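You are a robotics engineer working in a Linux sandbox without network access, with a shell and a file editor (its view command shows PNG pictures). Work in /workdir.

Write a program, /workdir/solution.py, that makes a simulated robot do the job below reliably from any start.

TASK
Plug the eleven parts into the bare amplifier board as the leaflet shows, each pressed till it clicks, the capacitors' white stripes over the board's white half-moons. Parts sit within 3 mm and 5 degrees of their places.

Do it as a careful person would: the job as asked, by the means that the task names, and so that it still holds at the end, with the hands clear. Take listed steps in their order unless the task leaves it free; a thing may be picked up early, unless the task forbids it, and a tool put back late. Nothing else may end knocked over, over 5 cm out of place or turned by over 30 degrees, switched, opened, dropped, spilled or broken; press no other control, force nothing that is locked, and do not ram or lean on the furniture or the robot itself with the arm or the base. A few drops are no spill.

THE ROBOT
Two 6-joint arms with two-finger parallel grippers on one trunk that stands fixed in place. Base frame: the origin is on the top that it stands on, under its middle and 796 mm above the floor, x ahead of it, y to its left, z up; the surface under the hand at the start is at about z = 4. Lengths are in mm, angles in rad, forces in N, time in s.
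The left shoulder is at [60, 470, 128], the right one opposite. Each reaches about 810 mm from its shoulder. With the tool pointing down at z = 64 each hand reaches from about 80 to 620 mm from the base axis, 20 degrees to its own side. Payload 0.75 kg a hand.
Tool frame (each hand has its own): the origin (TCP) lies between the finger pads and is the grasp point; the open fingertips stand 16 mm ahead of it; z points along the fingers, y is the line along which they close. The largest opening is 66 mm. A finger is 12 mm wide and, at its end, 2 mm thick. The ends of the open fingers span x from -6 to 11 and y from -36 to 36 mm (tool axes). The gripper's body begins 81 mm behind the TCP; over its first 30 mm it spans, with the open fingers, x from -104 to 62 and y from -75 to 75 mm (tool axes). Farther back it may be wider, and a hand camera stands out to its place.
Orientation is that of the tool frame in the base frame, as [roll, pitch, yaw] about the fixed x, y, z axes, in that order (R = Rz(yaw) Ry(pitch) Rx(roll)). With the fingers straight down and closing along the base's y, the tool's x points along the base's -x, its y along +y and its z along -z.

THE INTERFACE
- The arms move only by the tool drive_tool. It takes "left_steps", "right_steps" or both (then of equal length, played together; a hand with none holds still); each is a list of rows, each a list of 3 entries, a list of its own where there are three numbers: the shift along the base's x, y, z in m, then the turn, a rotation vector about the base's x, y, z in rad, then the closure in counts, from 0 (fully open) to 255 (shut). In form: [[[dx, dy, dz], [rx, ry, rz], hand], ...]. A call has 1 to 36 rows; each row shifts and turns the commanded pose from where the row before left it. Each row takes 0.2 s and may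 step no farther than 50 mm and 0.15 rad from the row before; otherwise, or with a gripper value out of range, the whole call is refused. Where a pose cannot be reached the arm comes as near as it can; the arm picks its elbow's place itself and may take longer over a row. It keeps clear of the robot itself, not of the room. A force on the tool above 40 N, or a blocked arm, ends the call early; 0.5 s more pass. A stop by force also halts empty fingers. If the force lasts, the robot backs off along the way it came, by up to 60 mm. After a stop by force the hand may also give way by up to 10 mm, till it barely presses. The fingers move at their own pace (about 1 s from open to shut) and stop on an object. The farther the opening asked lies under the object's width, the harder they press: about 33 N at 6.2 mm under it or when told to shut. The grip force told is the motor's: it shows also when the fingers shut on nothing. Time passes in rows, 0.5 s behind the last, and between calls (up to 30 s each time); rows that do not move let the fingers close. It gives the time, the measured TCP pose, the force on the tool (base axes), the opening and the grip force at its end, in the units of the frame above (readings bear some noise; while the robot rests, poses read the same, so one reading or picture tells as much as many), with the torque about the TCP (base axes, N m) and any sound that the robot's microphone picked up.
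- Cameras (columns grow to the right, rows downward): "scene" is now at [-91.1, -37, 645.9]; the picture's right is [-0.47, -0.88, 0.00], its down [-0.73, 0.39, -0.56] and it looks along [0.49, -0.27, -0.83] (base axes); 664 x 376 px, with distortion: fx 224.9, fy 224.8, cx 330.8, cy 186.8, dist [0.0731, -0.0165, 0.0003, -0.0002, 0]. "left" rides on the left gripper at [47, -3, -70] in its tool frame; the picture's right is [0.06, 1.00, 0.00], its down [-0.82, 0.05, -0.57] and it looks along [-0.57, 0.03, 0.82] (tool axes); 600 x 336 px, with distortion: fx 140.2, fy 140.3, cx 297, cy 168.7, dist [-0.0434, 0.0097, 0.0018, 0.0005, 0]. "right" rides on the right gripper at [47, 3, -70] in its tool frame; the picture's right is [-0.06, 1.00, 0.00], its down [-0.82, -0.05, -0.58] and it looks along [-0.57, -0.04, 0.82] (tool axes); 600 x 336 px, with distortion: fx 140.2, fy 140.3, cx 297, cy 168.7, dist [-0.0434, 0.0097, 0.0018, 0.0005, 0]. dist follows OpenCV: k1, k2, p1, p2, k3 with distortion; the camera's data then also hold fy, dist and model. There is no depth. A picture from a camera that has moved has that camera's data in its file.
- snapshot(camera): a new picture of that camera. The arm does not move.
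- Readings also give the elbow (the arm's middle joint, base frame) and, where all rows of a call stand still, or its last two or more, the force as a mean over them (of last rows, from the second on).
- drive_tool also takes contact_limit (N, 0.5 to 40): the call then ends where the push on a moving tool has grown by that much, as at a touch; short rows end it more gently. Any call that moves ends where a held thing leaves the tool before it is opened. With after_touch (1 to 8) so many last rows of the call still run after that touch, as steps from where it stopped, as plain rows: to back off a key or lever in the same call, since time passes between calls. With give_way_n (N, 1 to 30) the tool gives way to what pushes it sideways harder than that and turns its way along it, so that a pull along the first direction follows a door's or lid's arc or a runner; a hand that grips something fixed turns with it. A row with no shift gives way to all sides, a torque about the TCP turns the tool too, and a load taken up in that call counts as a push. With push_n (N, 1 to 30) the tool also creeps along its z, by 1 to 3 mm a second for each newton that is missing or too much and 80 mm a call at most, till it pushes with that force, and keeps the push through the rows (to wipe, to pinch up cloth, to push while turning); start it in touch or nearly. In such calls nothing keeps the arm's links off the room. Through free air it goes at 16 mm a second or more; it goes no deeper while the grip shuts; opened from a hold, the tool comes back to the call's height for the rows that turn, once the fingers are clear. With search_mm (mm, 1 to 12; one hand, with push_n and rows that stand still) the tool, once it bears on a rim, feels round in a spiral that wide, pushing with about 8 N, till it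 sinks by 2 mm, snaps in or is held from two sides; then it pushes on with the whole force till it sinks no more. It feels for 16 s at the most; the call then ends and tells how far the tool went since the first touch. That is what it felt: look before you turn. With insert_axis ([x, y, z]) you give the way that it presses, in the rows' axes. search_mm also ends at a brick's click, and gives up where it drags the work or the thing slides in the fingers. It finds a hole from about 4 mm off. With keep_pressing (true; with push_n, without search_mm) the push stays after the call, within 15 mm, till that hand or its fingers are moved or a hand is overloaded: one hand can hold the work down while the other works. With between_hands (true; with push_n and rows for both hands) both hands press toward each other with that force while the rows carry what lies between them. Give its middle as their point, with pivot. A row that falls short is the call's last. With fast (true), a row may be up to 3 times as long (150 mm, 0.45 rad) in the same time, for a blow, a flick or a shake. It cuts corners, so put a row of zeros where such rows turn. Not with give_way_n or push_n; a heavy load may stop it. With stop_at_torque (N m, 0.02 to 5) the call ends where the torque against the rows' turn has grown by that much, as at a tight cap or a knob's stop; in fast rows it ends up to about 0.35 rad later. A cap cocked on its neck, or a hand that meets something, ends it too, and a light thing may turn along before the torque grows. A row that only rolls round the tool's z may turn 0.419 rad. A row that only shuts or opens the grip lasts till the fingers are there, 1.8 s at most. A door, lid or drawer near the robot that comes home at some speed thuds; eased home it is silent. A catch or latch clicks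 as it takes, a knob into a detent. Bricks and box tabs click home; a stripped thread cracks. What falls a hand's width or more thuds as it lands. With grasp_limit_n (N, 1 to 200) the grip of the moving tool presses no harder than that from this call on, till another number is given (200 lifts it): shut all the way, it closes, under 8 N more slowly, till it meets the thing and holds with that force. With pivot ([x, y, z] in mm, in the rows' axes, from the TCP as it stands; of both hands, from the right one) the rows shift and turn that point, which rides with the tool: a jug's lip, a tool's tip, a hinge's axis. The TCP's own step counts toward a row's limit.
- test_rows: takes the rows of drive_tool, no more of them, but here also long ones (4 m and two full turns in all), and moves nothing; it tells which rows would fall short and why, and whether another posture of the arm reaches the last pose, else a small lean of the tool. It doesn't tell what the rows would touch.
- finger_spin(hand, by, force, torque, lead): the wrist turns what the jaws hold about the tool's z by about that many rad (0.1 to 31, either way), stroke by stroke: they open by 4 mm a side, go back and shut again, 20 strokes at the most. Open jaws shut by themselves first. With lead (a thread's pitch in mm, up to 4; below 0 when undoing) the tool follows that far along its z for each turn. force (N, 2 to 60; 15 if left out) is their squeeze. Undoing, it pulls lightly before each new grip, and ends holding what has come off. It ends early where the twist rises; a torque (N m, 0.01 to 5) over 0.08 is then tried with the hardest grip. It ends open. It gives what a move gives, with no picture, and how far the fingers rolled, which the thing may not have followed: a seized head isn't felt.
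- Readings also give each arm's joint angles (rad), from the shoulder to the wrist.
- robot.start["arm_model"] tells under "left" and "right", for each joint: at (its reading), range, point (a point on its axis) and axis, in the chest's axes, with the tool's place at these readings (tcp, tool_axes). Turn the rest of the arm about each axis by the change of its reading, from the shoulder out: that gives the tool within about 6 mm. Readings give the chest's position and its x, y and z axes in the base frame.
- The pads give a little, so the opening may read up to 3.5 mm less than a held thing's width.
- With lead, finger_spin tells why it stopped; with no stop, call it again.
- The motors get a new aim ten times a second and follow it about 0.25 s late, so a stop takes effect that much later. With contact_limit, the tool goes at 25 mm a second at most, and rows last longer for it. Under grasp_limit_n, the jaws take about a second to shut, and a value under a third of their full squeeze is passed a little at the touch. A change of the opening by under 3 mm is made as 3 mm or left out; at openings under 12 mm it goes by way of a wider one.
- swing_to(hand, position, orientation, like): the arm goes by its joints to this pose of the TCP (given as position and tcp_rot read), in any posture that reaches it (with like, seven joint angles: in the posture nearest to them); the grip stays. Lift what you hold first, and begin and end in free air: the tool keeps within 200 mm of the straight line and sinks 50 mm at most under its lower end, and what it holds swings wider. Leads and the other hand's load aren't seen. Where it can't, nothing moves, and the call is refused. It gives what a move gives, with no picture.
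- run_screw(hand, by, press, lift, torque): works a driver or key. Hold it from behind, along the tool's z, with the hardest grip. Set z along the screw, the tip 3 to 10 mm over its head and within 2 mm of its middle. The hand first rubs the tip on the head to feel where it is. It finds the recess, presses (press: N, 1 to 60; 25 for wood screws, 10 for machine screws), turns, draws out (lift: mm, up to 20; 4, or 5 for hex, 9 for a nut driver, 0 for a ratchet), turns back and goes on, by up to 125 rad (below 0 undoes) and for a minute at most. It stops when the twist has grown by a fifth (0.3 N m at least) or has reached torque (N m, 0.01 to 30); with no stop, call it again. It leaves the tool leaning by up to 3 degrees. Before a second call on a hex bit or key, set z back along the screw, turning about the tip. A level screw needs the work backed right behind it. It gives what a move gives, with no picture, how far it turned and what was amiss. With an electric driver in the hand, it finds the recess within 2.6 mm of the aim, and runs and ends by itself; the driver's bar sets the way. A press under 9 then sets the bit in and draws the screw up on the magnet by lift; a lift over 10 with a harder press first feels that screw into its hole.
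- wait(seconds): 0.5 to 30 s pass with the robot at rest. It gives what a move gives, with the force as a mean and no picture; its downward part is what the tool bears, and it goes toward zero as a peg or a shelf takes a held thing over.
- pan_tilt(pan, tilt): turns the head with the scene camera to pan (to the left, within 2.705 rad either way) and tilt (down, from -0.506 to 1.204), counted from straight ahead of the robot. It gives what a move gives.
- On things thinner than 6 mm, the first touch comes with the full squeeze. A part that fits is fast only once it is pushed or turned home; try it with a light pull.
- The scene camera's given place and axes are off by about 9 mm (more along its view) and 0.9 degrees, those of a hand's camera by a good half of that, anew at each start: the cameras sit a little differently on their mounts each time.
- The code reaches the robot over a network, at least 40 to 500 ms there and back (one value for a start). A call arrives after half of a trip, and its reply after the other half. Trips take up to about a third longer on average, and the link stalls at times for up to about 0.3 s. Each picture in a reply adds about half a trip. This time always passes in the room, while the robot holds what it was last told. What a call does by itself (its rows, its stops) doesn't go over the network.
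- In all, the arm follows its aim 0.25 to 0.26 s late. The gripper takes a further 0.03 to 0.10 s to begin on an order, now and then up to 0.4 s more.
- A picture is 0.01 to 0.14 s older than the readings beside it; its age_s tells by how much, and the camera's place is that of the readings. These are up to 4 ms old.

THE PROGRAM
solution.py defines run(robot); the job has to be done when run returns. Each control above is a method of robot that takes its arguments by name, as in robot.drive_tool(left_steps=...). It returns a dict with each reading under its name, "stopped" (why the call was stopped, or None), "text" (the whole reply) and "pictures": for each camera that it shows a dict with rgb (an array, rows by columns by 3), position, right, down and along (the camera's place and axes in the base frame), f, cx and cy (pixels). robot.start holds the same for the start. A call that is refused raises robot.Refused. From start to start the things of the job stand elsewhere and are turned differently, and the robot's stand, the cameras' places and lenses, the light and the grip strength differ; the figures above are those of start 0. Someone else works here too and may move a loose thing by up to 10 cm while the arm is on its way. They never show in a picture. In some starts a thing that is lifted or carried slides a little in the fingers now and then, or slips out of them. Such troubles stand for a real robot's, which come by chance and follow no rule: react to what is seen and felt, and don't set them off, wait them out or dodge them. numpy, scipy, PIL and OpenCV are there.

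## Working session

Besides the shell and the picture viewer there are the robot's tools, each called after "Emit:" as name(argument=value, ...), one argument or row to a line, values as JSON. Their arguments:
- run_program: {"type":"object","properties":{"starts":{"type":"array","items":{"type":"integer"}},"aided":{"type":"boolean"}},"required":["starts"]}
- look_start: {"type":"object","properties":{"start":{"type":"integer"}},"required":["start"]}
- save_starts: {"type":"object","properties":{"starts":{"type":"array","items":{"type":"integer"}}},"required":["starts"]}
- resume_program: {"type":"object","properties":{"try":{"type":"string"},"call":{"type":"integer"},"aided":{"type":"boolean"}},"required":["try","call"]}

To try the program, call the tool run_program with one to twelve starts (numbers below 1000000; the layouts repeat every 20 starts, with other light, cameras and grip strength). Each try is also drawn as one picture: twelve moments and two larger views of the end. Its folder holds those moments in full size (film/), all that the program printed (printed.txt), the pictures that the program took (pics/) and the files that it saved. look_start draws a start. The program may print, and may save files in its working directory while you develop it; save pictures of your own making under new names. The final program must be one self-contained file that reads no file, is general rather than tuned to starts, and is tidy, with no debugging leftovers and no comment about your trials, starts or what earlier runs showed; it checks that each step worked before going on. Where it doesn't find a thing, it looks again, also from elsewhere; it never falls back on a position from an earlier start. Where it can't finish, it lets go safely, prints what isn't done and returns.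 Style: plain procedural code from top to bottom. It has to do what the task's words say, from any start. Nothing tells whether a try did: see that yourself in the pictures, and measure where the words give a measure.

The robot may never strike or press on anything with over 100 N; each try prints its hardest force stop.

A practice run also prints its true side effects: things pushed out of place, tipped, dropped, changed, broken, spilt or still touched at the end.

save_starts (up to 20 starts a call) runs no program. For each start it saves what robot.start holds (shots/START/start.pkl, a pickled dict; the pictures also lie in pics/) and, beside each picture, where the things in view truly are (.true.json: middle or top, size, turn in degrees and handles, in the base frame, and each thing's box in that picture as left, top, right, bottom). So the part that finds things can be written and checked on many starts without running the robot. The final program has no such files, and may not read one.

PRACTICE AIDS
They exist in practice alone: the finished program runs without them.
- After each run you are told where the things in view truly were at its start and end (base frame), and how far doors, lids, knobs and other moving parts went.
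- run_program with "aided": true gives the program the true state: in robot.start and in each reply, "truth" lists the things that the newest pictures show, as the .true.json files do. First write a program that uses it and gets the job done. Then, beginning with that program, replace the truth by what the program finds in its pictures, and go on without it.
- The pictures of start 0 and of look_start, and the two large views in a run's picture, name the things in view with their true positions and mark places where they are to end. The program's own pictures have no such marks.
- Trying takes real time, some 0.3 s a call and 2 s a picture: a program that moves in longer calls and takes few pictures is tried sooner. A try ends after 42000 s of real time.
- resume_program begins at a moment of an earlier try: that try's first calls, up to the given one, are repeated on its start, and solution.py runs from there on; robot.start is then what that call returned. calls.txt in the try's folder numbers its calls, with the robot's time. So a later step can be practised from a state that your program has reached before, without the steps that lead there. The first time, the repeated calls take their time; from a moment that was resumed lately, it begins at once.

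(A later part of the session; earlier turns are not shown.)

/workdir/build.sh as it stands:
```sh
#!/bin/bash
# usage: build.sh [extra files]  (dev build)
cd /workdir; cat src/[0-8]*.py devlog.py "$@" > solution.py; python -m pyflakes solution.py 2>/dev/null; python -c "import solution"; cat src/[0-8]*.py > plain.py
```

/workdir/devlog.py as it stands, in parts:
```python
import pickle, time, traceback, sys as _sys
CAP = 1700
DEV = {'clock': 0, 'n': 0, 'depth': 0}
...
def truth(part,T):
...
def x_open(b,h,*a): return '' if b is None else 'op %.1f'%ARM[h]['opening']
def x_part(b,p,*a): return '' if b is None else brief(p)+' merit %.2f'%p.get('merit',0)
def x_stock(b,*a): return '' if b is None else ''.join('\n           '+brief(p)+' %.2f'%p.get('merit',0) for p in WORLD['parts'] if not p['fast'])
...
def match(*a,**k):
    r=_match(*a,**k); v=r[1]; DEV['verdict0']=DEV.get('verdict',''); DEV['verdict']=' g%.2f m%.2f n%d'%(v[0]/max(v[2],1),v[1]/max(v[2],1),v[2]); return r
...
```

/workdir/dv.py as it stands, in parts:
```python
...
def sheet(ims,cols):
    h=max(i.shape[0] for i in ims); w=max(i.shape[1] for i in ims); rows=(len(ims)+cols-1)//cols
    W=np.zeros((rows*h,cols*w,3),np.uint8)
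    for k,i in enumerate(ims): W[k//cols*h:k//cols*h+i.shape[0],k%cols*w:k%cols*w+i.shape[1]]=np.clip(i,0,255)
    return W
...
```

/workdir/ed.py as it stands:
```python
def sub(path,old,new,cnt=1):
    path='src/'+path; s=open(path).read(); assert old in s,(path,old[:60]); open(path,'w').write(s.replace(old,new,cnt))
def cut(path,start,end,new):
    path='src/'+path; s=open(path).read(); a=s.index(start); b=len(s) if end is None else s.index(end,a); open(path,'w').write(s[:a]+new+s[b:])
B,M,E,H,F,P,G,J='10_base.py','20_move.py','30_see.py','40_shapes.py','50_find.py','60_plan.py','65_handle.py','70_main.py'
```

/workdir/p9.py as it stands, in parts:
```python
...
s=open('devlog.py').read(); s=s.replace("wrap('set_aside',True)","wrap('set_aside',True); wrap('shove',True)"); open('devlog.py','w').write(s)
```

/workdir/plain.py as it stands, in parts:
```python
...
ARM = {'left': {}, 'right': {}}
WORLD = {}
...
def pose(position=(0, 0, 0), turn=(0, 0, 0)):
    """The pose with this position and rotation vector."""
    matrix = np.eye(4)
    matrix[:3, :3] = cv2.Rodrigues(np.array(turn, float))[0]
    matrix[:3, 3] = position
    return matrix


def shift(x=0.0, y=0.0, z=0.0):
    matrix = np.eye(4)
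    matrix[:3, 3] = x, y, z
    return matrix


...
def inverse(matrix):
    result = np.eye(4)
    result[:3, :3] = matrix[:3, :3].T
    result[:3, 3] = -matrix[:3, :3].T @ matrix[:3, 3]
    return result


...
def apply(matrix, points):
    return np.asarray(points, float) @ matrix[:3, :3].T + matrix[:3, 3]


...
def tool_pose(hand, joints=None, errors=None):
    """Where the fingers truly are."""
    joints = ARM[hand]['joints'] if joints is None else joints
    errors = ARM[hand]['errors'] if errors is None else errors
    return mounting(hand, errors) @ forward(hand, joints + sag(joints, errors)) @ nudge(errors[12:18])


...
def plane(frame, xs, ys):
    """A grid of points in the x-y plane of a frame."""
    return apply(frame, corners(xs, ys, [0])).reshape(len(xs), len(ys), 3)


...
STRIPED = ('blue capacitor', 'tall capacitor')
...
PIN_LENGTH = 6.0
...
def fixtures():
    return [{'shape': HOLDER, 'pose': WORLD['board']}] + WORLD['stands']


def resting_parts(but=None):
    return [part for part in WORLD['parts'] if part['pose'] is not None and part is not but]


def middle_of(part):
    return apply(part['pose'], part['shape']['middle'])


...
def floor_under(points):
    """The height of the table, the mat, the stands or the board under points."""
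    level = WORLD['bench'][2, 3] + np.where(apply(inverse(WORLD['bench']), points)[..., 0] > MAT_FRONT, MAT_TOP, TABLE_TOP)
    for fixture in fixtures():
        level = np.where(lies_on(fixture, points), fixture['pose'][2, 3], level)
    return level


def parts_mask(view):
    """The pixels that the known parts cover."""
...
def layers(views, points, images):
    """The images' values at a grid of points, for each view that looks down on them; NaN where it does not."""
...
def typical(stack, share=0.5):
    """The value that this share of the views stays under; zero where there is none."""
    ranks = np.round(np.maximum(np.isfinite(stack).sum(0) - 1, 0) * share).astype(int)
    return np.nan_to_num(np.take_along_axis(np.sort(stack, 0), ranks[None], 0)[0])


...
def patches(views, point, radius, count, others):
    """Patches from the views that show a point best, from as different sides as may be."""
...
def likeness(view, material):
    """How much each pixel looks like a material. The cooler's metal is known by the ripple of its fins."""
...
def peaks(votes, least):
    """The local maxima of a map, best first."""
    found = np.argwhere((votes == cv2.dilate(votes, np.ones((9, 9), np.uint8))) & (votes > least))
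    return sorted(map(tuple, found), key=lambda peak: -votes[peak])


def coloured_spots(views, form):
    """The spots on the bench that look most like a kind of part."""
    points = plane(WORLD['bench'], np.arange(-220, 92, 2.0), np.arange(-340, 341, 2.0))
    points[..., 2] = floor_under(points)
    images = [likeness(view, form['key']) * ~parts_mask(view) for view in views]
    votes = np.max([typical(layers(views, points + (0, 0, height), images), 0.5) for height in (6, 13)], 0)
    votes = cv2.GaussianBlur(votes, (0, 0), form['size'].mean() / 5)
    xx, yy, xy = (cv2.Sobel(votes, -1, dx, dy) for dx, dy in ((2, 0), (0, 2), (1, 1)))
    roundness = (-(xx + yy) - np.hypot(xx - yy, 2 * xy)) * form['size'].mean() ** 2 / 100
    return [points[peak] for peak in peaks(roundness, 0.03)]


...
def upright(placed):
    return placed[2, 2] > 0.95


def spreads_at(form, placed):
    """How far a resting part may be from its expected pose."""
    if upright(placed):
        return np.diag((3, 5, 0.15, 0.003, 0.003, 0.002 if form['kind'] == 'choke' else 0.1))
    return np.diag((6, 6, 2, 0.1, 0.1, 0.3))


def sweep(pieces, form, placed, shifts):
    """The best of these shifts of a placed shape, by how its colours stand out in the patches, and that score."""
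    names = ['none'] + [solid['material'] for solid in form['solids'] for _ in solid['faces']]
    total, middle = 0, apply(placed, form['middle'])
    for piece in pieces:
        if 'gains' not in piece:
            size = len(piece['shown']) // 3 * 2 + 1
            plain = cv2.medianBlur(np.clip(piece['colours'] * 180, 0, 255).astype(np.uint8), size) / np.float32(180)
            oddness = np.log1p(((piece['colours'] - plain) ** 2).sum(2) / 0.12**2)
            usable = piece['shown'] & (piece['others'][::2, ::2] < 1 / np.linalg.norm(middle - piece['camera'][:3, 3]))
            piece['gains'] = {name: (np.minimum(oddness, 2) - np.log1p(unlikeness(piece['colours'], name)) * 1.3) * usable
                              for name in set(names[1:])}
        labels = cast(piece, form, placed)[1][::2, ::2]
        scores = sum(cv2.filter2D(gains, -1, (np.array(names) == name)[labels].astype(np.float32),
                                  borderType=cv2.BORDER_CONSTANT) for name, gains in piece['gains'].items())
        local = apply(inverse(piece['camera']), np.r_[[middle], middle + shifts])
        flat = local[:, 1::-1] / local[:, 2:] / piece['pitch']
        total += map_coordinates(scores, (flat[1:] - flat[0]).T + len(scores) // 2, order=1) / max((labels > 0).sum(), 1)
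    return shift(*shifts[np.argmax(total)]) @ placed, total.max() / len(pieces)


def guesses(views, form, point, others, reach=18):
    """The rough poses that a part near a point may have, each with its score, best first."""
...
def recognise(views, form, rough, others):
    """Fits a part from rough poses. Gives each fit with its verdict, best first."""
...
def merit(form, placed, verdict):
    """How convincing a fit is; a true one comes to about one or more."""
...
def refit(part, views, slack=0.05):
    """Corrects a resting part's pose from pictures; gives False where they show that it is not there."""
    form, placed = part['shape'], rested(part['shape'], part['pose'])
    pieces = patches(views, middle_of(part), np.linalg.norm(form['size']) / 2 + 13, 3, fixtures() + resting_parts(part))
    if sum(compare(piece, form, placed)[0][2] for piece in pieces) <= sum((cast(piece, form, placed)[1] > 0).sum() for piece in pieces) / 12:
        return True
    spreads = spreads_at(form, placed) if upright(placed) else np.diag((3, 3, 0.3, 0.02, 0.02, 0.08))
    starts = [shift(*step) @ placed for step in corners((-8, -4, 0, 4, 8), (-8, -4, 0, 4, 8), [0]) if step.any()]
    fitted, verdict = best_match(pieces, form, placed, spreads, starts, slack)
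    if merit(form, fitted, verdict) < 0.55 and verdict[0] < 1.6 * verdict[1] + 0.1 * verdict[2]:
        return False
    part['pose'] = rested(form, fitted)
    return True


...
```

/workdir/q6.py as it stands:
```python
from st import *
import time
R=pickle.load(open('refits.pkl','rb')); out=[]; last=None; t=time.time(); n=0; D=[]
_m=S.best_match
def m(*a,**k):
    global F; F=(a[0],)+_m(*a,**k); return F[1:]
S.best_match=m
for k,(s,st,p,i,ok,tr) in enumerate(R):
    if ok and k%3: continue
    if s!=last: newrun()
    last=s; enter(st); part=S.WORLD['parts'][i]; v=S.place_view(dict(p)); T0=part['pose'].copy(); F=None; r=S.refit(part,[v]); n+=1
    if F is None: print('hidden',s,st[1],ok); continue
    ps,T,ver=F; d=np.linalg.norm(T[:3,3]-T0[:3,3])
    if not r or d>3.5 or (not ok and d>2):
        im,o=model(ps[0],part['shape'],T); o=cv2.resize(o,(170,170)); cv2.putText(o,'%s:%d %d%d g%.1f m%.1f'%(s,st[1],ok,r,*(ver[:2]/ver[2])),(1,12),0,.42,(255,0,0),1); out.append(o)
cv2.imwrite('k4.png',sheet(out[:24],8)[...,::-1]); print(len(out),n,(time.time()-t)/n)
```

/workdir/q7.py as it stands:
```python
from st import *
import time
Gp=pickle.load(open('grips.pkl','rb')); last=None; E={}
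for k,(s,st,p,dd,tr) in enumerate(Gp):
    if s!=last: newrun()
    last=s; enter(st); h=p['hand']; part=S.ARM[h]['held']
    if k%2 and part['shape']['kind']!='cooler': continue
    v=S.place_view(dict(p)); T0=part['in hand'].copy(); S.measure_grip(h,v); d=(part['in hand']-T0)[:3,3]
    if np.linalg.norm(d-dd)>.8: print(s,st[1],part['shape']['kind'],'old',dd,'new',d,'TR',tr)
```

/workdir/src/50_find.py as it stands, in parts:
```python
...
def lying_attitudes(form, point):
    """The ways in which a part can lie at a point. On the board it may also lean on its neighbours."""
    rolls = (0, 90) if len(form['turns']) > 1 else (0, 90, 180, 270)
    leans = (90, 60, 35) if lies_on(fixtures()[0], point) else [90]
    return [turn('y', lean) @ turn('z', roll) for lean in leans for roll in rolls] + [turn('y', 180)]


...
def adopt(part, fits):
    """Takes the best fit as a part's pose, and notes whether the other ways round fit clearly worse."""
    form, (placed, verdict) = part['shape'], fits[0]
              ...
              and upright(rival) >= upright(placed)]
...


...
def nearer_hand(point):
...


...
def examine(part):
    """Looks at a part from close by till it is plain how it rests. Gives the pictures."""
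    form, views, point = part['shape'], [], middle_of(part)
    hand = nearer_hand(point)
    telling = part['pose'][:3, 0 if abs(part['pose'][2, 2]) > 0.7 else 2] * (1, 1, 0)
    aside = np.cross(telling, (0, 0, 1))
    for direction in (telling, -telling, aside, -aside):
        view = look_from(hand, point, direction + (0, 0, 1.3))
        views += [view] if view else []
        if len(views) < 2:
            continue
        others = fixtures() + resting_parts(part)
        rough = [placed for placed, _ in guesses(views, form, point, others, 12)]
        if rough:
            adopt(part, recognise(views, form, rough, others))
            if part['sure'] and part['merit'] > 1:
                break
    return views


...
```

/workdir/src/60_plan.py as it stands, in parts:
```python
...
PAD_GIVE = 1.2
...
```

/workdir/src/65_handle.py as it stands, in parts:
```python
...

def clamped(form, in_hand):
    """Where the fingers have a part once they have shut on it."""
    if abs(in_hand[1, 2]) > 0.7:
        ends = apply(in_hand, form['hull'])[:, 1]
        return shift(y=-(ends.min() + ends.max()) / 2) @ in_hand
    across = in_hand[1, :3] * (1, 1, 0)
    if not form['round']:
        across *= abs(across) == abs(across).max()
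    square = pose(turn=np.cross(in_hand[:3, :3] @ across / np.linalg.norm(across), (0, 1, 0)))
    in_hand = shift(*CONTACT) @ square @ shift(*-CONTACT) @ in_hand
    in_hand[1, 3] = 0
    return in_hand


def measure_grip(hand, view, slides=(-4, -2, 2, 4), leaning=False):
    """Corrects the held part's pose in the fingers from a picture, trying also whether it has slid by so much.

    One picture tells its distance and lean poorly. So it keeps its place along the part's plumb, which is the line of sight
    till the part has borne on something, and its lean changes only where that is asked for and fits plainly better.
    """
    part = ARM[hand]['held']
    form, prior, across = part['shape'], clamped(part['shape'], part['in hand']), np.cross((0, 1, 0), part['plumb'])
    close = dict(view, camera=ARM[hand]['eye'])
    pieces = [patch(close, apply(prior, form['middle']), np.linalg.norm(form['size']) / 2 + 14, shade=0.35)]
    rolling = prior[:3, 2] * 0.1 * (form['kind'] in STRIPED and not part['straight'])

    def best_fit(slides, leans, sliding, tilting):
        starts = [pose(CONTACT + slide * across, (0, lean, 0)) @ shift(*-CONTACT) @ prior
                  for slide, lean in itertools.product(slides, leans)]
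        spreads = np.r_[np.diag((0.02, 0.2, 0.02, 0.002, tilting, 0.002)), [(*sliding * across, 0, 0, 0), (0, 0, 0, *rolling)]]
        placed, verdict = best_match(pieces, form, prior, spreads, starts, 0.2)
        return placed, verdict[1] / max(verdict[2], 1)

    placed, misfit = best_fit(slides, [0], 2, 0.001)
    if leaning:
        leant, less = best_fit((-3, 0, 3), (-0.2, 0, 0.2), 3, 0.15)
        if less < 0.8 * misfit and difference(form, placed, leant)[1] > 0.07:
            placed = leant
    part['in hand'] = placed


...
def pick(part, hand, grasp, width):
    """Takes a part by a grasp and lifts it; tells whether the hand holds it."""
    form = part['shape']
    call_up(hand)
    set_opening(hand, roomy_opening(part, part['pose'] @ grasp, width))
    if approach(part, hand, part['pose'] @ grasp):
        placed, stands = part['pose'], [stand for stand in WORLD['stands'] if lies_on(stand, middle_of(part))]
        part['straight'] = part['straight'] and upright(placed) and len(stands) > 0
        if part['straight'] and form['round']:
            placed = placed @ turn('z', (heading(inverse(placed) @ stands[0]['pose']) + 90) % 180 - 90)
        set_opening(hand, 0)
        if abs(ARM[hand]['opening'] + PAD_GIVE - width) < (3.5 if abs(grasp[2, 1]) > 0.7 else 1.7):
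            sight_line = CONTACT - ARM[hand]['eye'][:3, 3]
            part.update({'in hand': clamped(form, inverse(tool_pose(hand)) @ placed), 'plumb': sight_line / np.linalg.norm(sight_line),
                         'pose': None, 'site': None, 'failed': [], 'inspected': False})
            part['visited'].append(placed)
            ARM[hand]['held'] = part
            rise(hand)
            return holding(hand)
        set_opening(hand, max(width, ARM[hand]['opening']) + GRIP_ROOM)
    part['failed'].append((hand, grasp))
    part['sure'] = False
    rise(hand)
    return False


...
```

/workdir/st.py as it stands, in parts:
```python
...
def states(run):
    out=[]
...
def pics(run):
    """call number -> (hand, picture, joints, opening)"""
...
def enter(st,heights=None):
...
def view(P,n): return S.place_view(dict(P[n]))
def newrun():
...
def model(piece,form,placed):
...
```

View /workdir/k4.png

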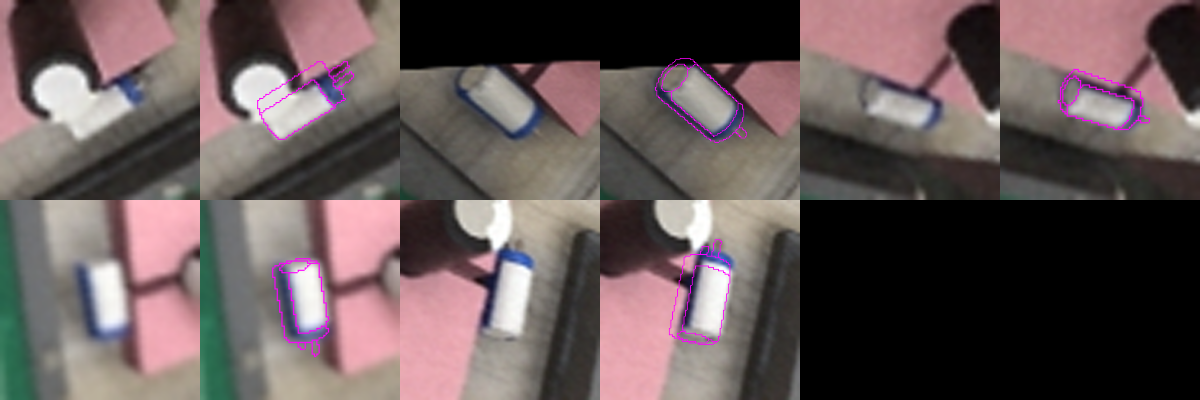

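```bash
cd /workdir && cat > r4.py <<'EOF'
from st import *
import sys,time,glob
def spots(views,form,dil,share,least):
    points = S.plane(S.WORLD['bench'], np.arange(-220, 92, 2.0), np.arange(-340, 341, 2.0))
    points[..., 2] = S.floor_under(points)
    images = [cv2.dilate((S.likeness(view, form['key']) * ~S.parts_mask(view)).astype(np.float32),np.ones((dil,dil),np.uint8)) for view in views]
    votes = np.max([S.typical(S.layers(views, points + (0, 0, height), images), share) for height in (6, 13)], 0)
    votes = cv2.GaussianBlur(votes, (0, 0), form['size'].mean() / 5)
    xx, yy, xy = (cv2.Sobel(votes, -1, dx, dy) for dx, dy in ((2, 0), (0, 2), (1, 1)))
    roundness = (-(xx + yy) - np.hypot(xx - yy, 2 * xy)) * form['size'].mean() ** 2 / 100
    return [(points[peak],roundness[peak]) for peak in S.peaks(roundness, least)]
for d in sorted(glob.glob('runs/014_*')):
    run=d[5:]; A=states(run); st=[s for s in A if s[0]=='fill'][0]; P=pics(run); newrun(); enter(st)
    views=[view(P,n) for n in P if n<=st[1]]; parts=S.WORLD['parts']; truth=[S.middle_of(p) if p['pose'] is not None else S.apply(S.WORLD['board'],(31,117,0)) for p in parts]; up=[p['pose'] is not None and S.upright(p['pose']) for p in parts]
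    o=run[-3:]
    for i in (9,8,7):
        parts[10]['pose']=parts[i]['pose']=None
        if up[i]: continue
        o+=' '+parts[i]['shape']['kind'][:4]
        for dil,share in ((1,.5),(3,.5),(1,.7),(3,.7)):
            sp=spots(views,parts[i]['shape'],dil,share,.005); k=next((k for k,(p,r) in enumerate(sp) if np.hypot(*(p-truth[i])[:2])<16),None)
            o+=' | %s'%('-' if k is None else '%d %.2f d%.0f n%d'%(k,sp[k][1],np.hypot(*(sp[k][0]-truth[i])[:2]),len(sp)))
    print(o)
EOF
python r4.py
```

```text
100 blue | 0 0.04 d9 n6 | 0 0.12 d9 n13 | 0 0.08 d9 n8 | 0 0.22 d9 n15
103 blue | 0 0.15 d9 n8 | 0 0.32 d9 n18 | 0 0.16 d10 n16 | 0 0.33 d10 n23
104 blue | 0 0.12 d9 n7 | 0 0.34 d9 n15 | 0 0.31 d7 n12 | 0 0.56 d7 n20
105 tall | 1 0.32 d10 n44 | 0 0.38 d10 n60 | 0 0.34 d10 n68 | 0 0.42 d11 n85 blue | 0 0.07 d8 n6 | 0 0.32 d8 n13 | 0 0.30 d8 n11 | 0 0.47 d6 n25
109 blue | - | - | - | -
110 blue | - | - | - | -
111 tall | 4 0.28 d11 n47 | 3 0.34 d12 n75 | 0 0.40 d9 n76 | 3 0.38 d11 n93 blue | 0 0.22 d7 n7 | 0 0.45 d10 n14 | 0 0.33 d9 n8 | 0 0.52 d9 n20
114 blue | 4 0.01 d9 n5 | 1 0.04 d11 n14 | 0 0.03 d11 n8 | 0 0.12 d11 n17
115 tall | 0 0.48 d11 n49 | 0 0.43 d15 n78 | 0 0.39 d13 n70 | 3 0.29 d13 n96
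116 blue | 0 0.04 d11 n7 | 0 0.15 d11 n15 | 0 0.08 d11 n10 | 0 0.20 d11 n23
118 tall | 5 0.22 d8 n54 | 9 0.22 d10 n79 | 5 0.22 d10 n69 | 12 0.24 d10 n95 blue | 0 0.39 d1 n4 | 0 0.40 d3 n13 | 0 0.42 d3 n11 | 0 0.40 d4 n22
119 blue | 0 0.09 d11 n9 | 0 0.24 d8 n12 | 0 0.16 d9 n13 | 0 0.27 d9 n22
```

```bash
cd /workdir && python - <<'EOF'
from ed import *
sub(F,"""    images = [likeness(view, form['key']) * ~parts_mask(view) for view in views]
    votes = np.max([typical(layers(views, points + (0, 0, height), images), 0.5) for height in (6, 13)], 0)
""","""    spread, share = (3, 0.7) if form['key'] == 'blue' else (1, 0.5)  # a can that lies stripe up shows only a thin blue rim
    images = [cv2.dilate(likeness(view, form['key']) * ~parts_mask(view), np.ones((spread, spread))) for view in views]
    votes = np.max([typical(layers(views, points + (0, 0, height), images), share) for height in (6, 13)], 0)
""")
EOF
./build.sh; for a in 114:0:33:117 109:0:6:115 110:0:63:117; do python r3.py 014_start$a; done; ./tq.sh 014_start115 556 620 "inspect|refit|plan|take_stock|> put|miss" | head
```

```text
blue capacitor 1
0 [ 42. 116. -22.] 0.86 [ 30. 117. -15.] [-1.   -0.06 -0.01] merit 1.26 [2.91 0.38] 1259.8812255859375 2.4s
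1 [ 33. 117.   0.] 0.88 [ 30. 117. -15.] [-1.   -0.06 -0.01] merit 1.27 [2.92 0.38] 1256.8986511230469 2.4s
blue capacitor 1
0 [ 14. 114. -22.] 1.08 [  4. 116. -14.] [-0.99  0.13 -0.02] merit 1.34 [3.08 0.29] 1277.2535133361816 2.6s
1 [  6. 115.   0.] 0.97 [  3. 116. -14.] [-0.99  0.13 -0.02] merit 1.33 [3.06 0.3 ] 1277.4975357055664 2.6s
blue capacitor 2
0 [ 68. 112. -22.] 0.92 [ 60. 117. -15.] [-1.    0.06  0.01] merit 1.07 [2.45 0.28] 884.8309783935547 2.1s
1 [ -94. -312.  -26.] -0.00 [-104. -328.  -19.] [-0.6   0.8   0.08] merit -0.37 [-0.07  1.3 ] 77.1070327758789 1.4s
2 [ 63. 117.   0.] 0.91 [ 60. 117. -15.] [-1.    0.06 -0.01] merit 1.06 [2.43 0.28] 889.8469848632812 2.1s
579 inspect tall @None = None tall @None merit 1.36
614 take_stock [15] = None 
614 plan tall @T[322.9 152.2 24.5]/91/179 10 = plan(3.17 right w18) 
618 refit True [-0.4 1.5 0.8] [1.8 0.4 -0.8]TR d[-1.7 -2.8 0.8] yaw -89 (179) tilt 90/93 g1.57 m0.87
620 refit False [0 0 0] [0 0 0]TR d[-1.7 -2.8 0.8] yaw -89 (179) tilt 90/93 g1.22 m0.75
```

```bash
cd /workdir && cat > r5.py <<'EOF'
from st import *
import sys
run,n0,n1,kind=sys.argv[1].split(':'); A=states(run); P=pics(run); st=[s for s in A if s[0]=='inspect' and s[1]>=int(n0)][0]; newrun(); enter(st)
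part=[p for p in S.WORLD['parts'] if p['shape']['kind'].startswith(kind) and not p['fast'] and p['pose'] is not None][-1]; form=part['shape']; point=S.middle_of(part); print(st[1],point,part['pose'][:3,2])
views=[view(P,n) for n in P if st[1]<n<=int(n1)]; others=S.fixtures()+S.resting_parts(part); print(len(views))
for k in range(2,min(len(views),4)+1):
    rough=S.guesses(views[:k],form,point,others,12); fits=S.recognise(views[:k],form,[p for p,_ in rough],others); v=fits[0][1]
    print(k,S.apply(fits[0][0],form['middle']),fits[0][0][:3,2],'merit %.2f'%S.merit(form,*fits[0]),v[:2]/v[2])
ps=S.patches(views[:4],point,32,5,others); out=[]
for p in ps: out+=[cv2.resize(i,(200,200)) for i in model(p,form,fits[0][0])]
cv2.imwrite('k4.png',sheet(out,8)[...,::-1])
EOF
python r5.py 014_start115:556:579:tall
```

```text
557 [324.59 137.34  23.44] [-0.02 -1.    0.01]
8
2 [323.6  136.87  23.97] [-0.08 -1.   -0.04] merit 0.53 [1.76 1.14]
3 [323.95 136.2   24.02] [-0.06 -1.   -0.03] merit 0.69 [2.12 1.14]
4 [328.48 136.79  24.26] [ 0.09 -1.   -0.03] merit 0.68 [2.05 1.07]
```

View /workdir/k4.png

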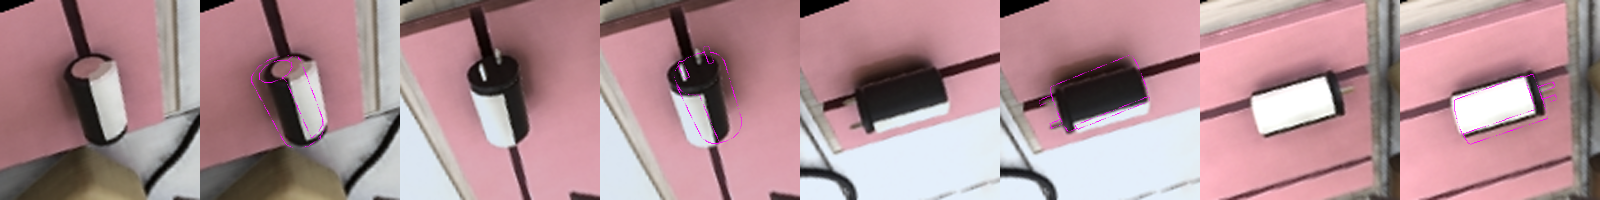

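```bash
cd /workdir && python - <<'EOF'
from ed import *
cut(F,"def spreads_at","def sweep",'''def spreads_at(form, placed, lying=(6, 6, 2, 0.1, 0.1, 0.3)):
    """The ways in which a resting part may stray from its expected pose."""
    if upright(placed):
        return np.diag((3, 5, 0.15, 0.003, 0.003, 0.002 if form['kind'] == 'choke' else 0.1))
    return np.r_[np.diag(lying), [(0, 0, 0, *placed[:3, 2] * 2 * lying[5] * (form['kind'] in STRIPED))]]


''')
sub(F,"spreads_at(form, placed) if upright(placed) else np.diag((3, 3, 0.3, 0.02, 0.02, 0.08))","spreads_at(form, placed, (3, 3, 0.3, 0.02, 0.02, 0.08))")
EOF
./build.sh; python r5.py 014_start115:556:579:tall; python q6.py;  python q7.py; for a in 114:0:33:117 110:0:63:117; do python r3.py 014_start$a; done
```

```text
557 [324.59 137.34  23.44] [-0.02 -1.    0.01]
8
2 [323.78 136.83  24.02] [-0.07 -1.   -0.04] merit 0.57 [1.81 1.1 ]
3 [324.02 136.21  24.06] [-0.06 -1.   -0.03] merit 0.70 [2.14 1.12]
4 [328.41 136.77  24.23] [ 0.08 -1.   -0.03] merit 0.69 [2.06 1.06]
hidden 100 359 False
hidden 100 371 False
hidden 116 316 True
13 165 0.32386567520372794
103 492 cooler old [ 4.7  0.1 -0. ] new [-0.41  0.02  0.  ] TR [ 0.2  4.7  0.  -0. ]
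103 515 cooler old [-3.9 -0.   0. ] new [0.03 0.03 0.  ] TR [ 0.2 -3.7 -0.  -0. ]
103 538 cooler old [4.3 0.1 0. ] new [-0.29  0.03 -0.  ] TR [ 0.9  3.9  0.  -0. ]
103 561 cooler old [ 4.6  0.1 -0. ] new [-0.44  0.03  0.  ] TR [ 0.4  4.9  0.  -0. ]
111 691 tall capacitor old [ 1.6 -0.1 -0.2] new [ 0.58 -0.06  0.  ] TR [-0.4  4.7  8.7 -8. ]
116 360 blue capacitor old [ 2.5  0.1 -1.4] new [-0.03  0.03  0.03] TR [ 0.8 -1.3  4.8  0. ]
blue capacitor 1
0 [ 42. 116. -22.] 0.86 [ 30. 117. -15.] [-1.   -0.06 -0.01] merit 1.26 [2.9  0.37] 1259.4559936523438 2.4s
1 [ 33. 117.   0.] 0.88 [ 30. 117. -15.] [-1.   -0.06 -0.01] merit 1.27 [2.92 0.38] 1258.170913696289 2.6s
blue capacitor 2
0 [ 68. 112. -22.] 0.92 [ 60. 117. -15.] [-1.    0.07  0.01] merit 1.08 [2.47 0.28] 879.1431121826172 2.1s
1 [ -94. -312.  -26.] -0.00 [ -93. -328.  -19.] [-0.54  0.84 -0.01] merit -0.07 [0.32 0.61] 73.69571685791016 1.3s
2 [ 63. 117.   0.] 0.91 [ 60. 117. -15.] [-1.    0.06 -0.01] merit 1.06 [2.43 0.28] 891.3480072021484 2.0s
```

```bash
cd /workdir && cat >> r5.py <<'EOF'
print('prior roll y',part['pose'][:3,1],'fit',fits[0][0][:3,1], [v['hand'] for v in views])
out=[]
for p in ps:
    T,v=S.match([p],form,part['pose'],S.spreads_at(form,part['pose'],(3,3,.3,.02,.02,.3)),(2,1,1,.5,.5,0,0,0),slack=.05); print(S.apply(T,form['middle']),T[:3,1],T[:3,2],v[:2]/v[2])
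    out+=[cv2.resize(i,(300,300)) for i in (model(p,form,part['pose'])[1],model(p,form,T)[1])]
cv2.imwrite('k4.png',sheet(out,4)[...,::-1])
EOF
python r5.py 014_start115:556:579:tall
```

```text
557 [324.59 137.34  23.44] [-0.02 -1.    0.01]
8
2 [323.78 136.83  24.02] [-0.07 -1.   -0.04] merit 0.57 [1.81 1.1 ]
3 [324.02 136.21  24.06] [-0.06 -1.   -0.03] merit 0.70 [2.14 1.12]
4 [328.41 136.77  24.23] [ 0.08 -1.   -0.03] merit 0.69 [2.06 1.06]
prior roll y [ 0.86 -0.02 -0.51] fit [ 0.94  0.09 -0.33] ['left', 'left', 'left', 'left', 'right', 'right', 'right', 'right']
[325.49 137.47  23.47] [ 0.85 -0.   -0.52] [-0.02 -1.   -0.02] [2.27 0.76]
[324.6  136.01  23.49] [ 0.78 -0.01 -0.62] [-0.02 -1.   -0.01] [2.8 0.6]
[324.55 136.77  23.58] [ 0.77 -0.01 -0.64] [-0.01 -1.    0.01] [2.85 0.23]
[325.63 136.18  23.73] [ 0.9   0.   -0.44] [ 0. -1. -0.] [2.86 1.19]
```

View /workdir/k4.png

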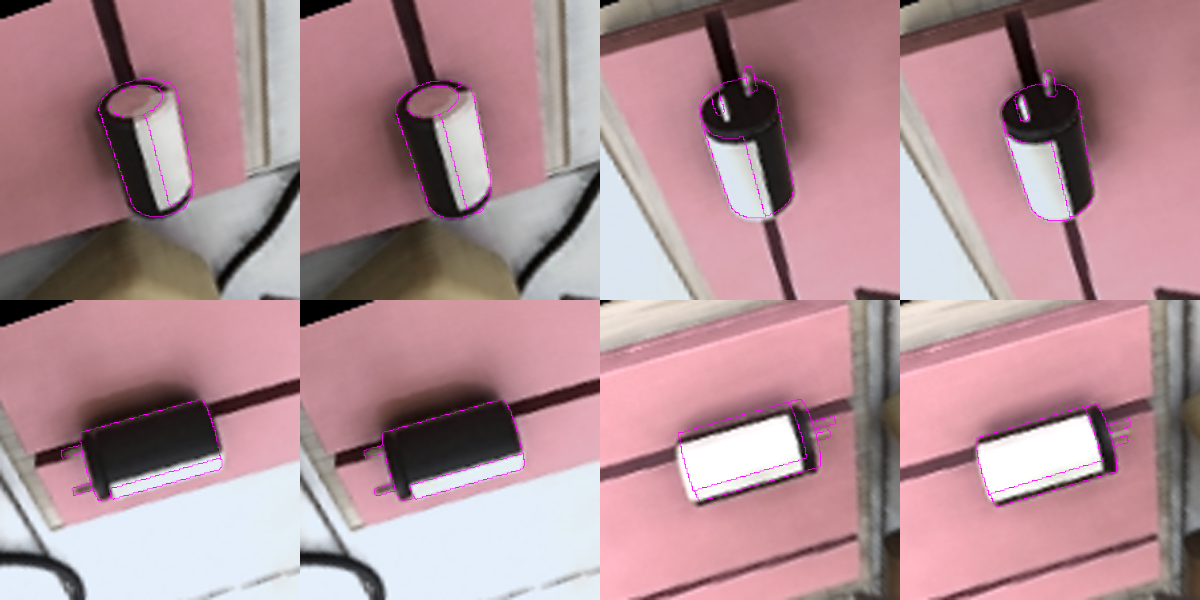

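```bash
cd /workdir && python - <<'EOF'
from ed import *
sub(F,"else (0, 90, 180, 270)\n","else range(30, 360, 60)\n")
sub(F,"""        rough = [placed for placed, _ in guesses(views, form, point, others, 12)]
        if rough:
            adopt(part, recognise(views, form, rough, others))
            if part['sure'] and part['merit'] > 1:
                break
""","""        rough = [expected] + [placed for placed, _ in guesses(views, form, point, others, 12)]
        adopt(part, recognise(views, form, rough, others))
        if part['sure'] and part['merit'] > 1:
            break
""")
sub(F,"""    form, views, point = part['shape'], [], middle_of(part)
    hand = nearer_hand(point)
    telling = part['pose'][:3, 0 if abs(part['pose'][2, 2]) > 0.7 else 2] * (1, 1, 0)
""","""    form, expected, point, views = part['shape'], part['pose'], middle_of(part), []
    hand = nearer_hand(point)
    telling = expected[:3, 0 if abs(expected[2, 2]) > 0.7 else 2] * (1, 1, 0)
""")
EOF
grep -n "def recognise" -A 12 src/50_find.py; ./tq.sh 014_start104 240 345 "inspect|plan|> pick|miss|open|refit" | head -40;  ./tq.sh 014_start104 489 573 "inspect|plan|> pick|miss|open|refit" | head -30
```

```text
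223:def recognise(views, form, rough, others):
224-    """Fits a part from rough poses. Gives each fit with its verdict, best first."""
225-    middle = apply(rough[0], form['middle'])
226-    pieces = patches(views, middle, np.linalg.norm(form['size']) / 2 + 8, 5, others)
227-    tries = [(guess, guess, None) for guess in rough]
228-    for count, blurs in ((20, (1, 0.5)), (7, (0.5, 0, 0, 0))):
229-        tries = [(guess, *match(pieces, form, guess, spreads_at(form, guess), blurs, placed))
230-                 for guess, placed, _ in tries[:count]]
231-        tries.sort(key=lambda entry: -entry[2][0] * (1.05 if upright(entry[0]) else 1))
232-    return [entry[1:] for entry in tries]
233-
234-
235-def merit(form, placed, verdict):
247 inspect film @T[337.5 3.8 10.3]/92/-31? = None film @T[337.5 3.8 10.3]/92/-31? merit 1.01
247 plan film @T[337.5 3.8 10.3]/92/-31? 4 = plan(5.28 right w25) 
247 > pick film @T[337.5 3.8 10.3]/92/-31? right T[-12 -3.3 7.2]/90/89 25.00
249 open 41.00 op 41.1
251 refit True [-1.4 0.6 0] [-0.3 0 0]TR d[-0.1 -1 1] yaw 25 (-103) tilt 90/92 g2.12 m0.10
253 refit True [-0.2 0 0] [-0.2 0 -1.2]TR d[0 -1.1 1] yaw 30 (-103) tilt 90/92 g1.76 m0.09
254 miss [0.4 -0.3 0.3]
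255 open 0 op 17.7
256 open 31.00 op 30.9
269 inspect film @T[341.2 6.8 9.8]/90/-44? = None film @T[341.2 6.8 9.8]/90/-44? merit 0.99
269 plan film @T[341.2 6.8 9.8]/90/-44? 4 = plan(4.94 right w25) 
269 > pick film @T[341.2 6.8 9.8]/90/-44? right T[-13.5 3.4 6.5]/90/-90 25.00
271 open 41.00 op 40.8
274 refit True [-1.9 -1 0] [-0.5 0.1 -0.1]TR d[0.8 0.7 1.2] yaw 59 (-93) tilt 90/91 g2.50 m0.15
276 refit True [-0.1 0.3 0] [-0.2 0.2 -0.3]TR d[1 0.4 1.2] yaw 69 (-93) tilt 90/90 g2.13 m0.12
277 miss [-0.5 0.3 1.2]
278 open 0 op 17.7
279 open 31.00 op 30.9
292 inspect film @T[343.7 6.6 10.4]/91/5? = None film @T[343.7 6.6 10.4]/91/5? merit 1.08
292 plan film @T[343.7 6.6 10.4]/91/5? 4 = plan(5.00 left w25) 
292 > pick film @T[343.7 6.6 10.4]/91/5? left T[-12 3.4 6.5]/90/-90 25.00
293 open 41.00 op 41.1
295 refit True [-0.4 -0.4 -0.1] [-0.2 0.2 0.9]TR d[-1.1 0.4 0.8] yaw -5 (-93) tilt 90/92 g2.50 m0.11
297 refit True [0.1 0 -0.1] [-0.2 0.4 -0.3]TR d[-1.2 0.4 0.9] yaw 2 (-93) tilt 90/91 g2.15 m0.10
298 miss [0.2 0.7 0.6]
299 open 0 op 18.0
300 open 31.00 op 30.6
312 inspect film @T[346.8 6.6 10.5]/91/-24? = None film @T[346.8 6.6 10.5]/91/-24? merit 1.04
312 plan film @T[346.8 6.6 10.5]/91/-24? 4 = plan(5.14 left w25) 
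312 > pick film @T[346.8 6.6 10.5]/91/-24? left T[-12 -1.7 6.5]/90/89 25.00
313 open 36.00 op 36.0
315 refit True [0.5 0.6 0.1] [0.3 -0.1 -0.3]TR d[-2.1 -0.6 0.6] yaw 13 (-92) tilt 90/92 g2.30 m0.15
317 refit True [0 1 0.1] [0.6 0.2 -0.2]TR d[-2.1 -1.7 0.5] yaw -4 (-92) tilt 90/92 g1.99 m0.18
318 miss [-0.6 0.4 1]
319 open 0 op 18.0
320 open 31.00 op 30.9
332 inspect film @T[350.1 6.8 10.5]/91/-17? = None film @T[350.1 6.8 10.5]/91/-17? merit 1.03
332 plan film @T[350.1 6.8 10.5]/91/-17? 4 = plan(6.24 right w25) 
332 > pick film @T[350.1 6.8 10.5]/91/-17? right T[-13.5 -3.3 5.8]/90/89 25.00
334 open 31.00 op 30.9
489 inspect blue @T[323.8 152.5 21.8]/91/179 = None blue @T[323.8 152.5 21.8]/91/179 merit 1.13
489 plan blue @T[323.8 152.5 21.8]/91/179 6 = plan(4.09 right w13) 
489 > pick blue @T[323.8 152.5 21.8]/91/179 right T[-3.6 -12.1 16.1]/135/73 13.00
491 open 19.00 op 18.4
493 refit False [0 0 0] [0 0 0]TR d[-2.8 -1.2 0.7] yaw -88 (-179) tilt 90/91 g0.54 m1.04
502 inspect blue @T[323.9 152.5 21.9]/91/179 = None blue @T[323.9 152.5 21.9]/91/179 merit 1.13
502 plan blue @T[323.9 152.5 21.9]/91/179 6 = plan(4.34 left w13) 
502 > pick blue @T[323.9 152.5 21.9]/91/179 left T[-3.6 -13.2 13.4]/89/74 13.00
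503 open 29.00 op 29.2
506 refit True [0 0.1 -0.1] [0.1 -0.2 0.3]TR d[-2.8 -1.3 0.7] yaw -89 (-179) tilt 90/91 g2.65 m0.29
508 refit True [0 -0.3 -0.1] [0.2 -0.3 -0.7]TR d[-2.8 -0.9 0.8] yaw -88 (-179) tilt 90/91 g1.93 m0.31
509 miss [0.4 0.4 -0.1]
510 open 0 op 11.6
516 miss [0.6 0.1 -1.3]
518 open 18.80 op 18.4
527 inspect blue @T[324.7 151.1 22.1]/91/177 = None blue @T[324.7 151.1 22.1]/91/177 merit 1.03
527 plan blue @T[324.7 151.1 22.1]/91/177 6 = plan(3.47 right w13) 
527 > pick blue @T[324.7 151.1 22.1]/91/177 right T[-2.9 -12.2 16.1]/135/76 13.00
529 open 29.00 op 28.6
531 refit False [0 0 0] [0 0 0]TR d[-2.4 -0.8 0.4] yaw -89 (178) tilt 90/92 g0.43 m1.12
539 inspect blue @T[324.7 151.4 21.4]/91/177 = None blue @T[324.7 151.4 21.4]/91/177 merit 1.04
539 plan blue @T[324.7 151.4 21.4]/91/177 6 = plan(4.46 left w13) 
539 > pick blue @T[324.7 151.4 21.4]/91/177 left T[-4.3 -13 13.4]/89/71 13.00
540 open 29.00 op 28.6
543 refit True [0.1 -0.6 -0.1] [0 -0.6 -0.3]TR d[-2.5 -0.5 1.2] yaw -89 (178) tilt 90/91 g2.59 m0.32
545 refit True [-0.3 0 -0.1] [-0.4 -0.7 -0.1]TR d[-2.2 -0.5 1.3] yaw -89 (178) tilt 90/91 g1.98 m0.39
546 miss [0.3 -0.5 0.5]
547 open 0 op 11.6
553 miss [-0.6 -0.4 -1.4]
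555 open 18.80 op 18.7
```

```bash
cd /workdir && python - <<'EOF'
from ed import *
sub(F,"""        rough = [expected] + [placed for placed, _ in guesses(views, form, point, others, 12)]
""","""        rough = [placed for placed, _ in guesses(views, form, point, others, 12)]
        rough.insert(1, expected)
""")
sub(G,'''def clamped(form, in_hand):
    """Where the fingers have a part once they have shut on it."""
    if abs(in_hand[1, 2]) > 0.7:
        ends = apply(in_hand, form['hull'])[:, 1]
        return shift(y=-(ends.min() + ends.max()) / 2) @ in_hand
''','''def clamped(hand, form, in_hand):
    """Where the fingers have a part once they have shut on it. Held by its ends, it has its top against one of them."""
    if abs(in_hand[1, 2]) > 0.7:
        side = np.sign(in_hand[1, 2])
        top = (side * apply(in_hand, form['hull'])[:, 1]).max()
        return shift(y=side * ((ARM[hand]['opening'] + PAD_GIVE) / 2 - top)) @ in_hand
''')
sub(G,"clamped(part['shape'], part['in hand'])","clamped(hand, part['shape'], part['in hand'])")
sub(G,"clamped(form, inverse(tool_pose(hand)) @ placed)","clamped(hand, form, inverse(tool_pose(hand)) @ placed)")
sub(G,"""        if abs(ARM[hand]['opening'] + PAD_GIVE - width) < (3.5 if abs(grasp[2, 1]) > 0.7 else 1.7):
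""","""        least, most = (-PIN_LENGTH - 1.7, 3.5) if abs(grasp[2, 1]) > 0.7 else (-1.7, 1.7)  # a finger may get between the pins
        if least < ARM[hand]['opening'] + PAD_GIVE - width < most:
""")
EOF
./build.sh && python -c "import solution" && python q7.py | tail -3 && cp -r src src_015
```

```text
104 367 film capacitor old [0.1 0.1 0. ] new [ 1.59 -5.55  0.03] TR [-3.9 -2.5  2.4 60. ]
111 691 tall capacitor old [ 1.6 -0.1 -0.2] new [ 0.58 -0.06  0.  ] TR [-0.4  4.7  8.7 -8. ]
116 360 blue capacitor old [ 2.5  0.1 -1.4] new [-0.03  0.03  0.03] TR [ 0.8 -1.3  4.8  0. ]
```

```bash
cd /workdir && ./tq.sh 014_start104 345 392 "inspect|plan|> pick|miss|open|refit|grip|put" | head -24
```

```text
355 inspect film @T[351.5 4.1 10.1]/91/-45? = None film @T[351.5 4.1 10.1]/91/-45? merit 1.05
355 plan film @T[351.5 4.1 10.1]/91/-45? 4 = plan(6.18 left w25) 
355 > pick film @T[351.5 4.1 10.1]/91/-45? left T[-13.5 -3.2 7.8]/90/89 25.00
356 open 31.00 op 30.9
358 refit True [0.1 0.4 -0.1] [0 0.1 0.3]TR d[-1.6 0 1.1] yaw 35 (-103) tilt 90/91 g2.27 m0.10
360 refit True [-0.1 0.2 0] [0.4 0.1 -0.3]TR d[-1.6 -0.3 1.1] yaw 25 (-103) tilt 90/91 g1.90 m0.08
361 miss [-0.8 -0.5 1.1]
362 open 0 op 25.2
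364 grip [-1 0 0] [0 0 0] op 18.0 g1.93 m0.56 TR d[1.5 -1.1 0.9] yaw 38 (-83) tilt 90/91
364 > put left tableT[175.4 95.5 5.8]/90/0
367 grip [0.1 0.1 0] [0 0 0] op 18.0 g2.59 m0.66 TR d[-3.9 -2.5 2.4] yaw 60 (110) tilt 90/90
369 miss [0.6 -0.1 -1.1]
371 open 30.20 op 29.9
372 < put 
383 inspect film @T[173.9 92.9 4.6]/89/12? = None film @T[173.9 92.9 4.6]/89/12? merit 1.60
383 plan film @T[173.9 92.9 4.6]/89/12? 4 = plan(3.27 left w23) 
383 > pick film @T[173.9 92.9 4.6]/89/12? left T[-14.3 0 15.6]/135/0 23.00
384 open 39.00 op 39.1
386 refit True [-1.2 -0.2 0.4] [-0.1 0.7 0.3]TR d[-1.2 -2.1 2] yaw -12 (110) tilt 90/90 g4.12 m0.18
388 refit True [-0.1 0.3 -0.2] [0.1 -0.3 -0.3]TR d[-1.1 -2.4 2.1] yaw 0 (110) tilt 90/90 g4.16 m0.22
389 miss [0.1 0.1 0.5]
390 open 0 op 21.8
392 grip [-0.9 0 0.9] [0 0 0] op 21.8 g4.57 m0.08 TR d[0.2 -1.6 2.3] yaw -33 (110) tilt 90/90
392 > put left slotT[325.5 35.5 16.1]/0/0
```

```bash
cd /workdir && sed -i 's/^CAP = 1700/CAP = 1900/' devlog.py && ./build.sh && python -c "import solution" && du -sh runs && df -h . | tail -1
```

```text
6.4G	runs
/dev/vda        252G  8.8G   73G  11% /
```

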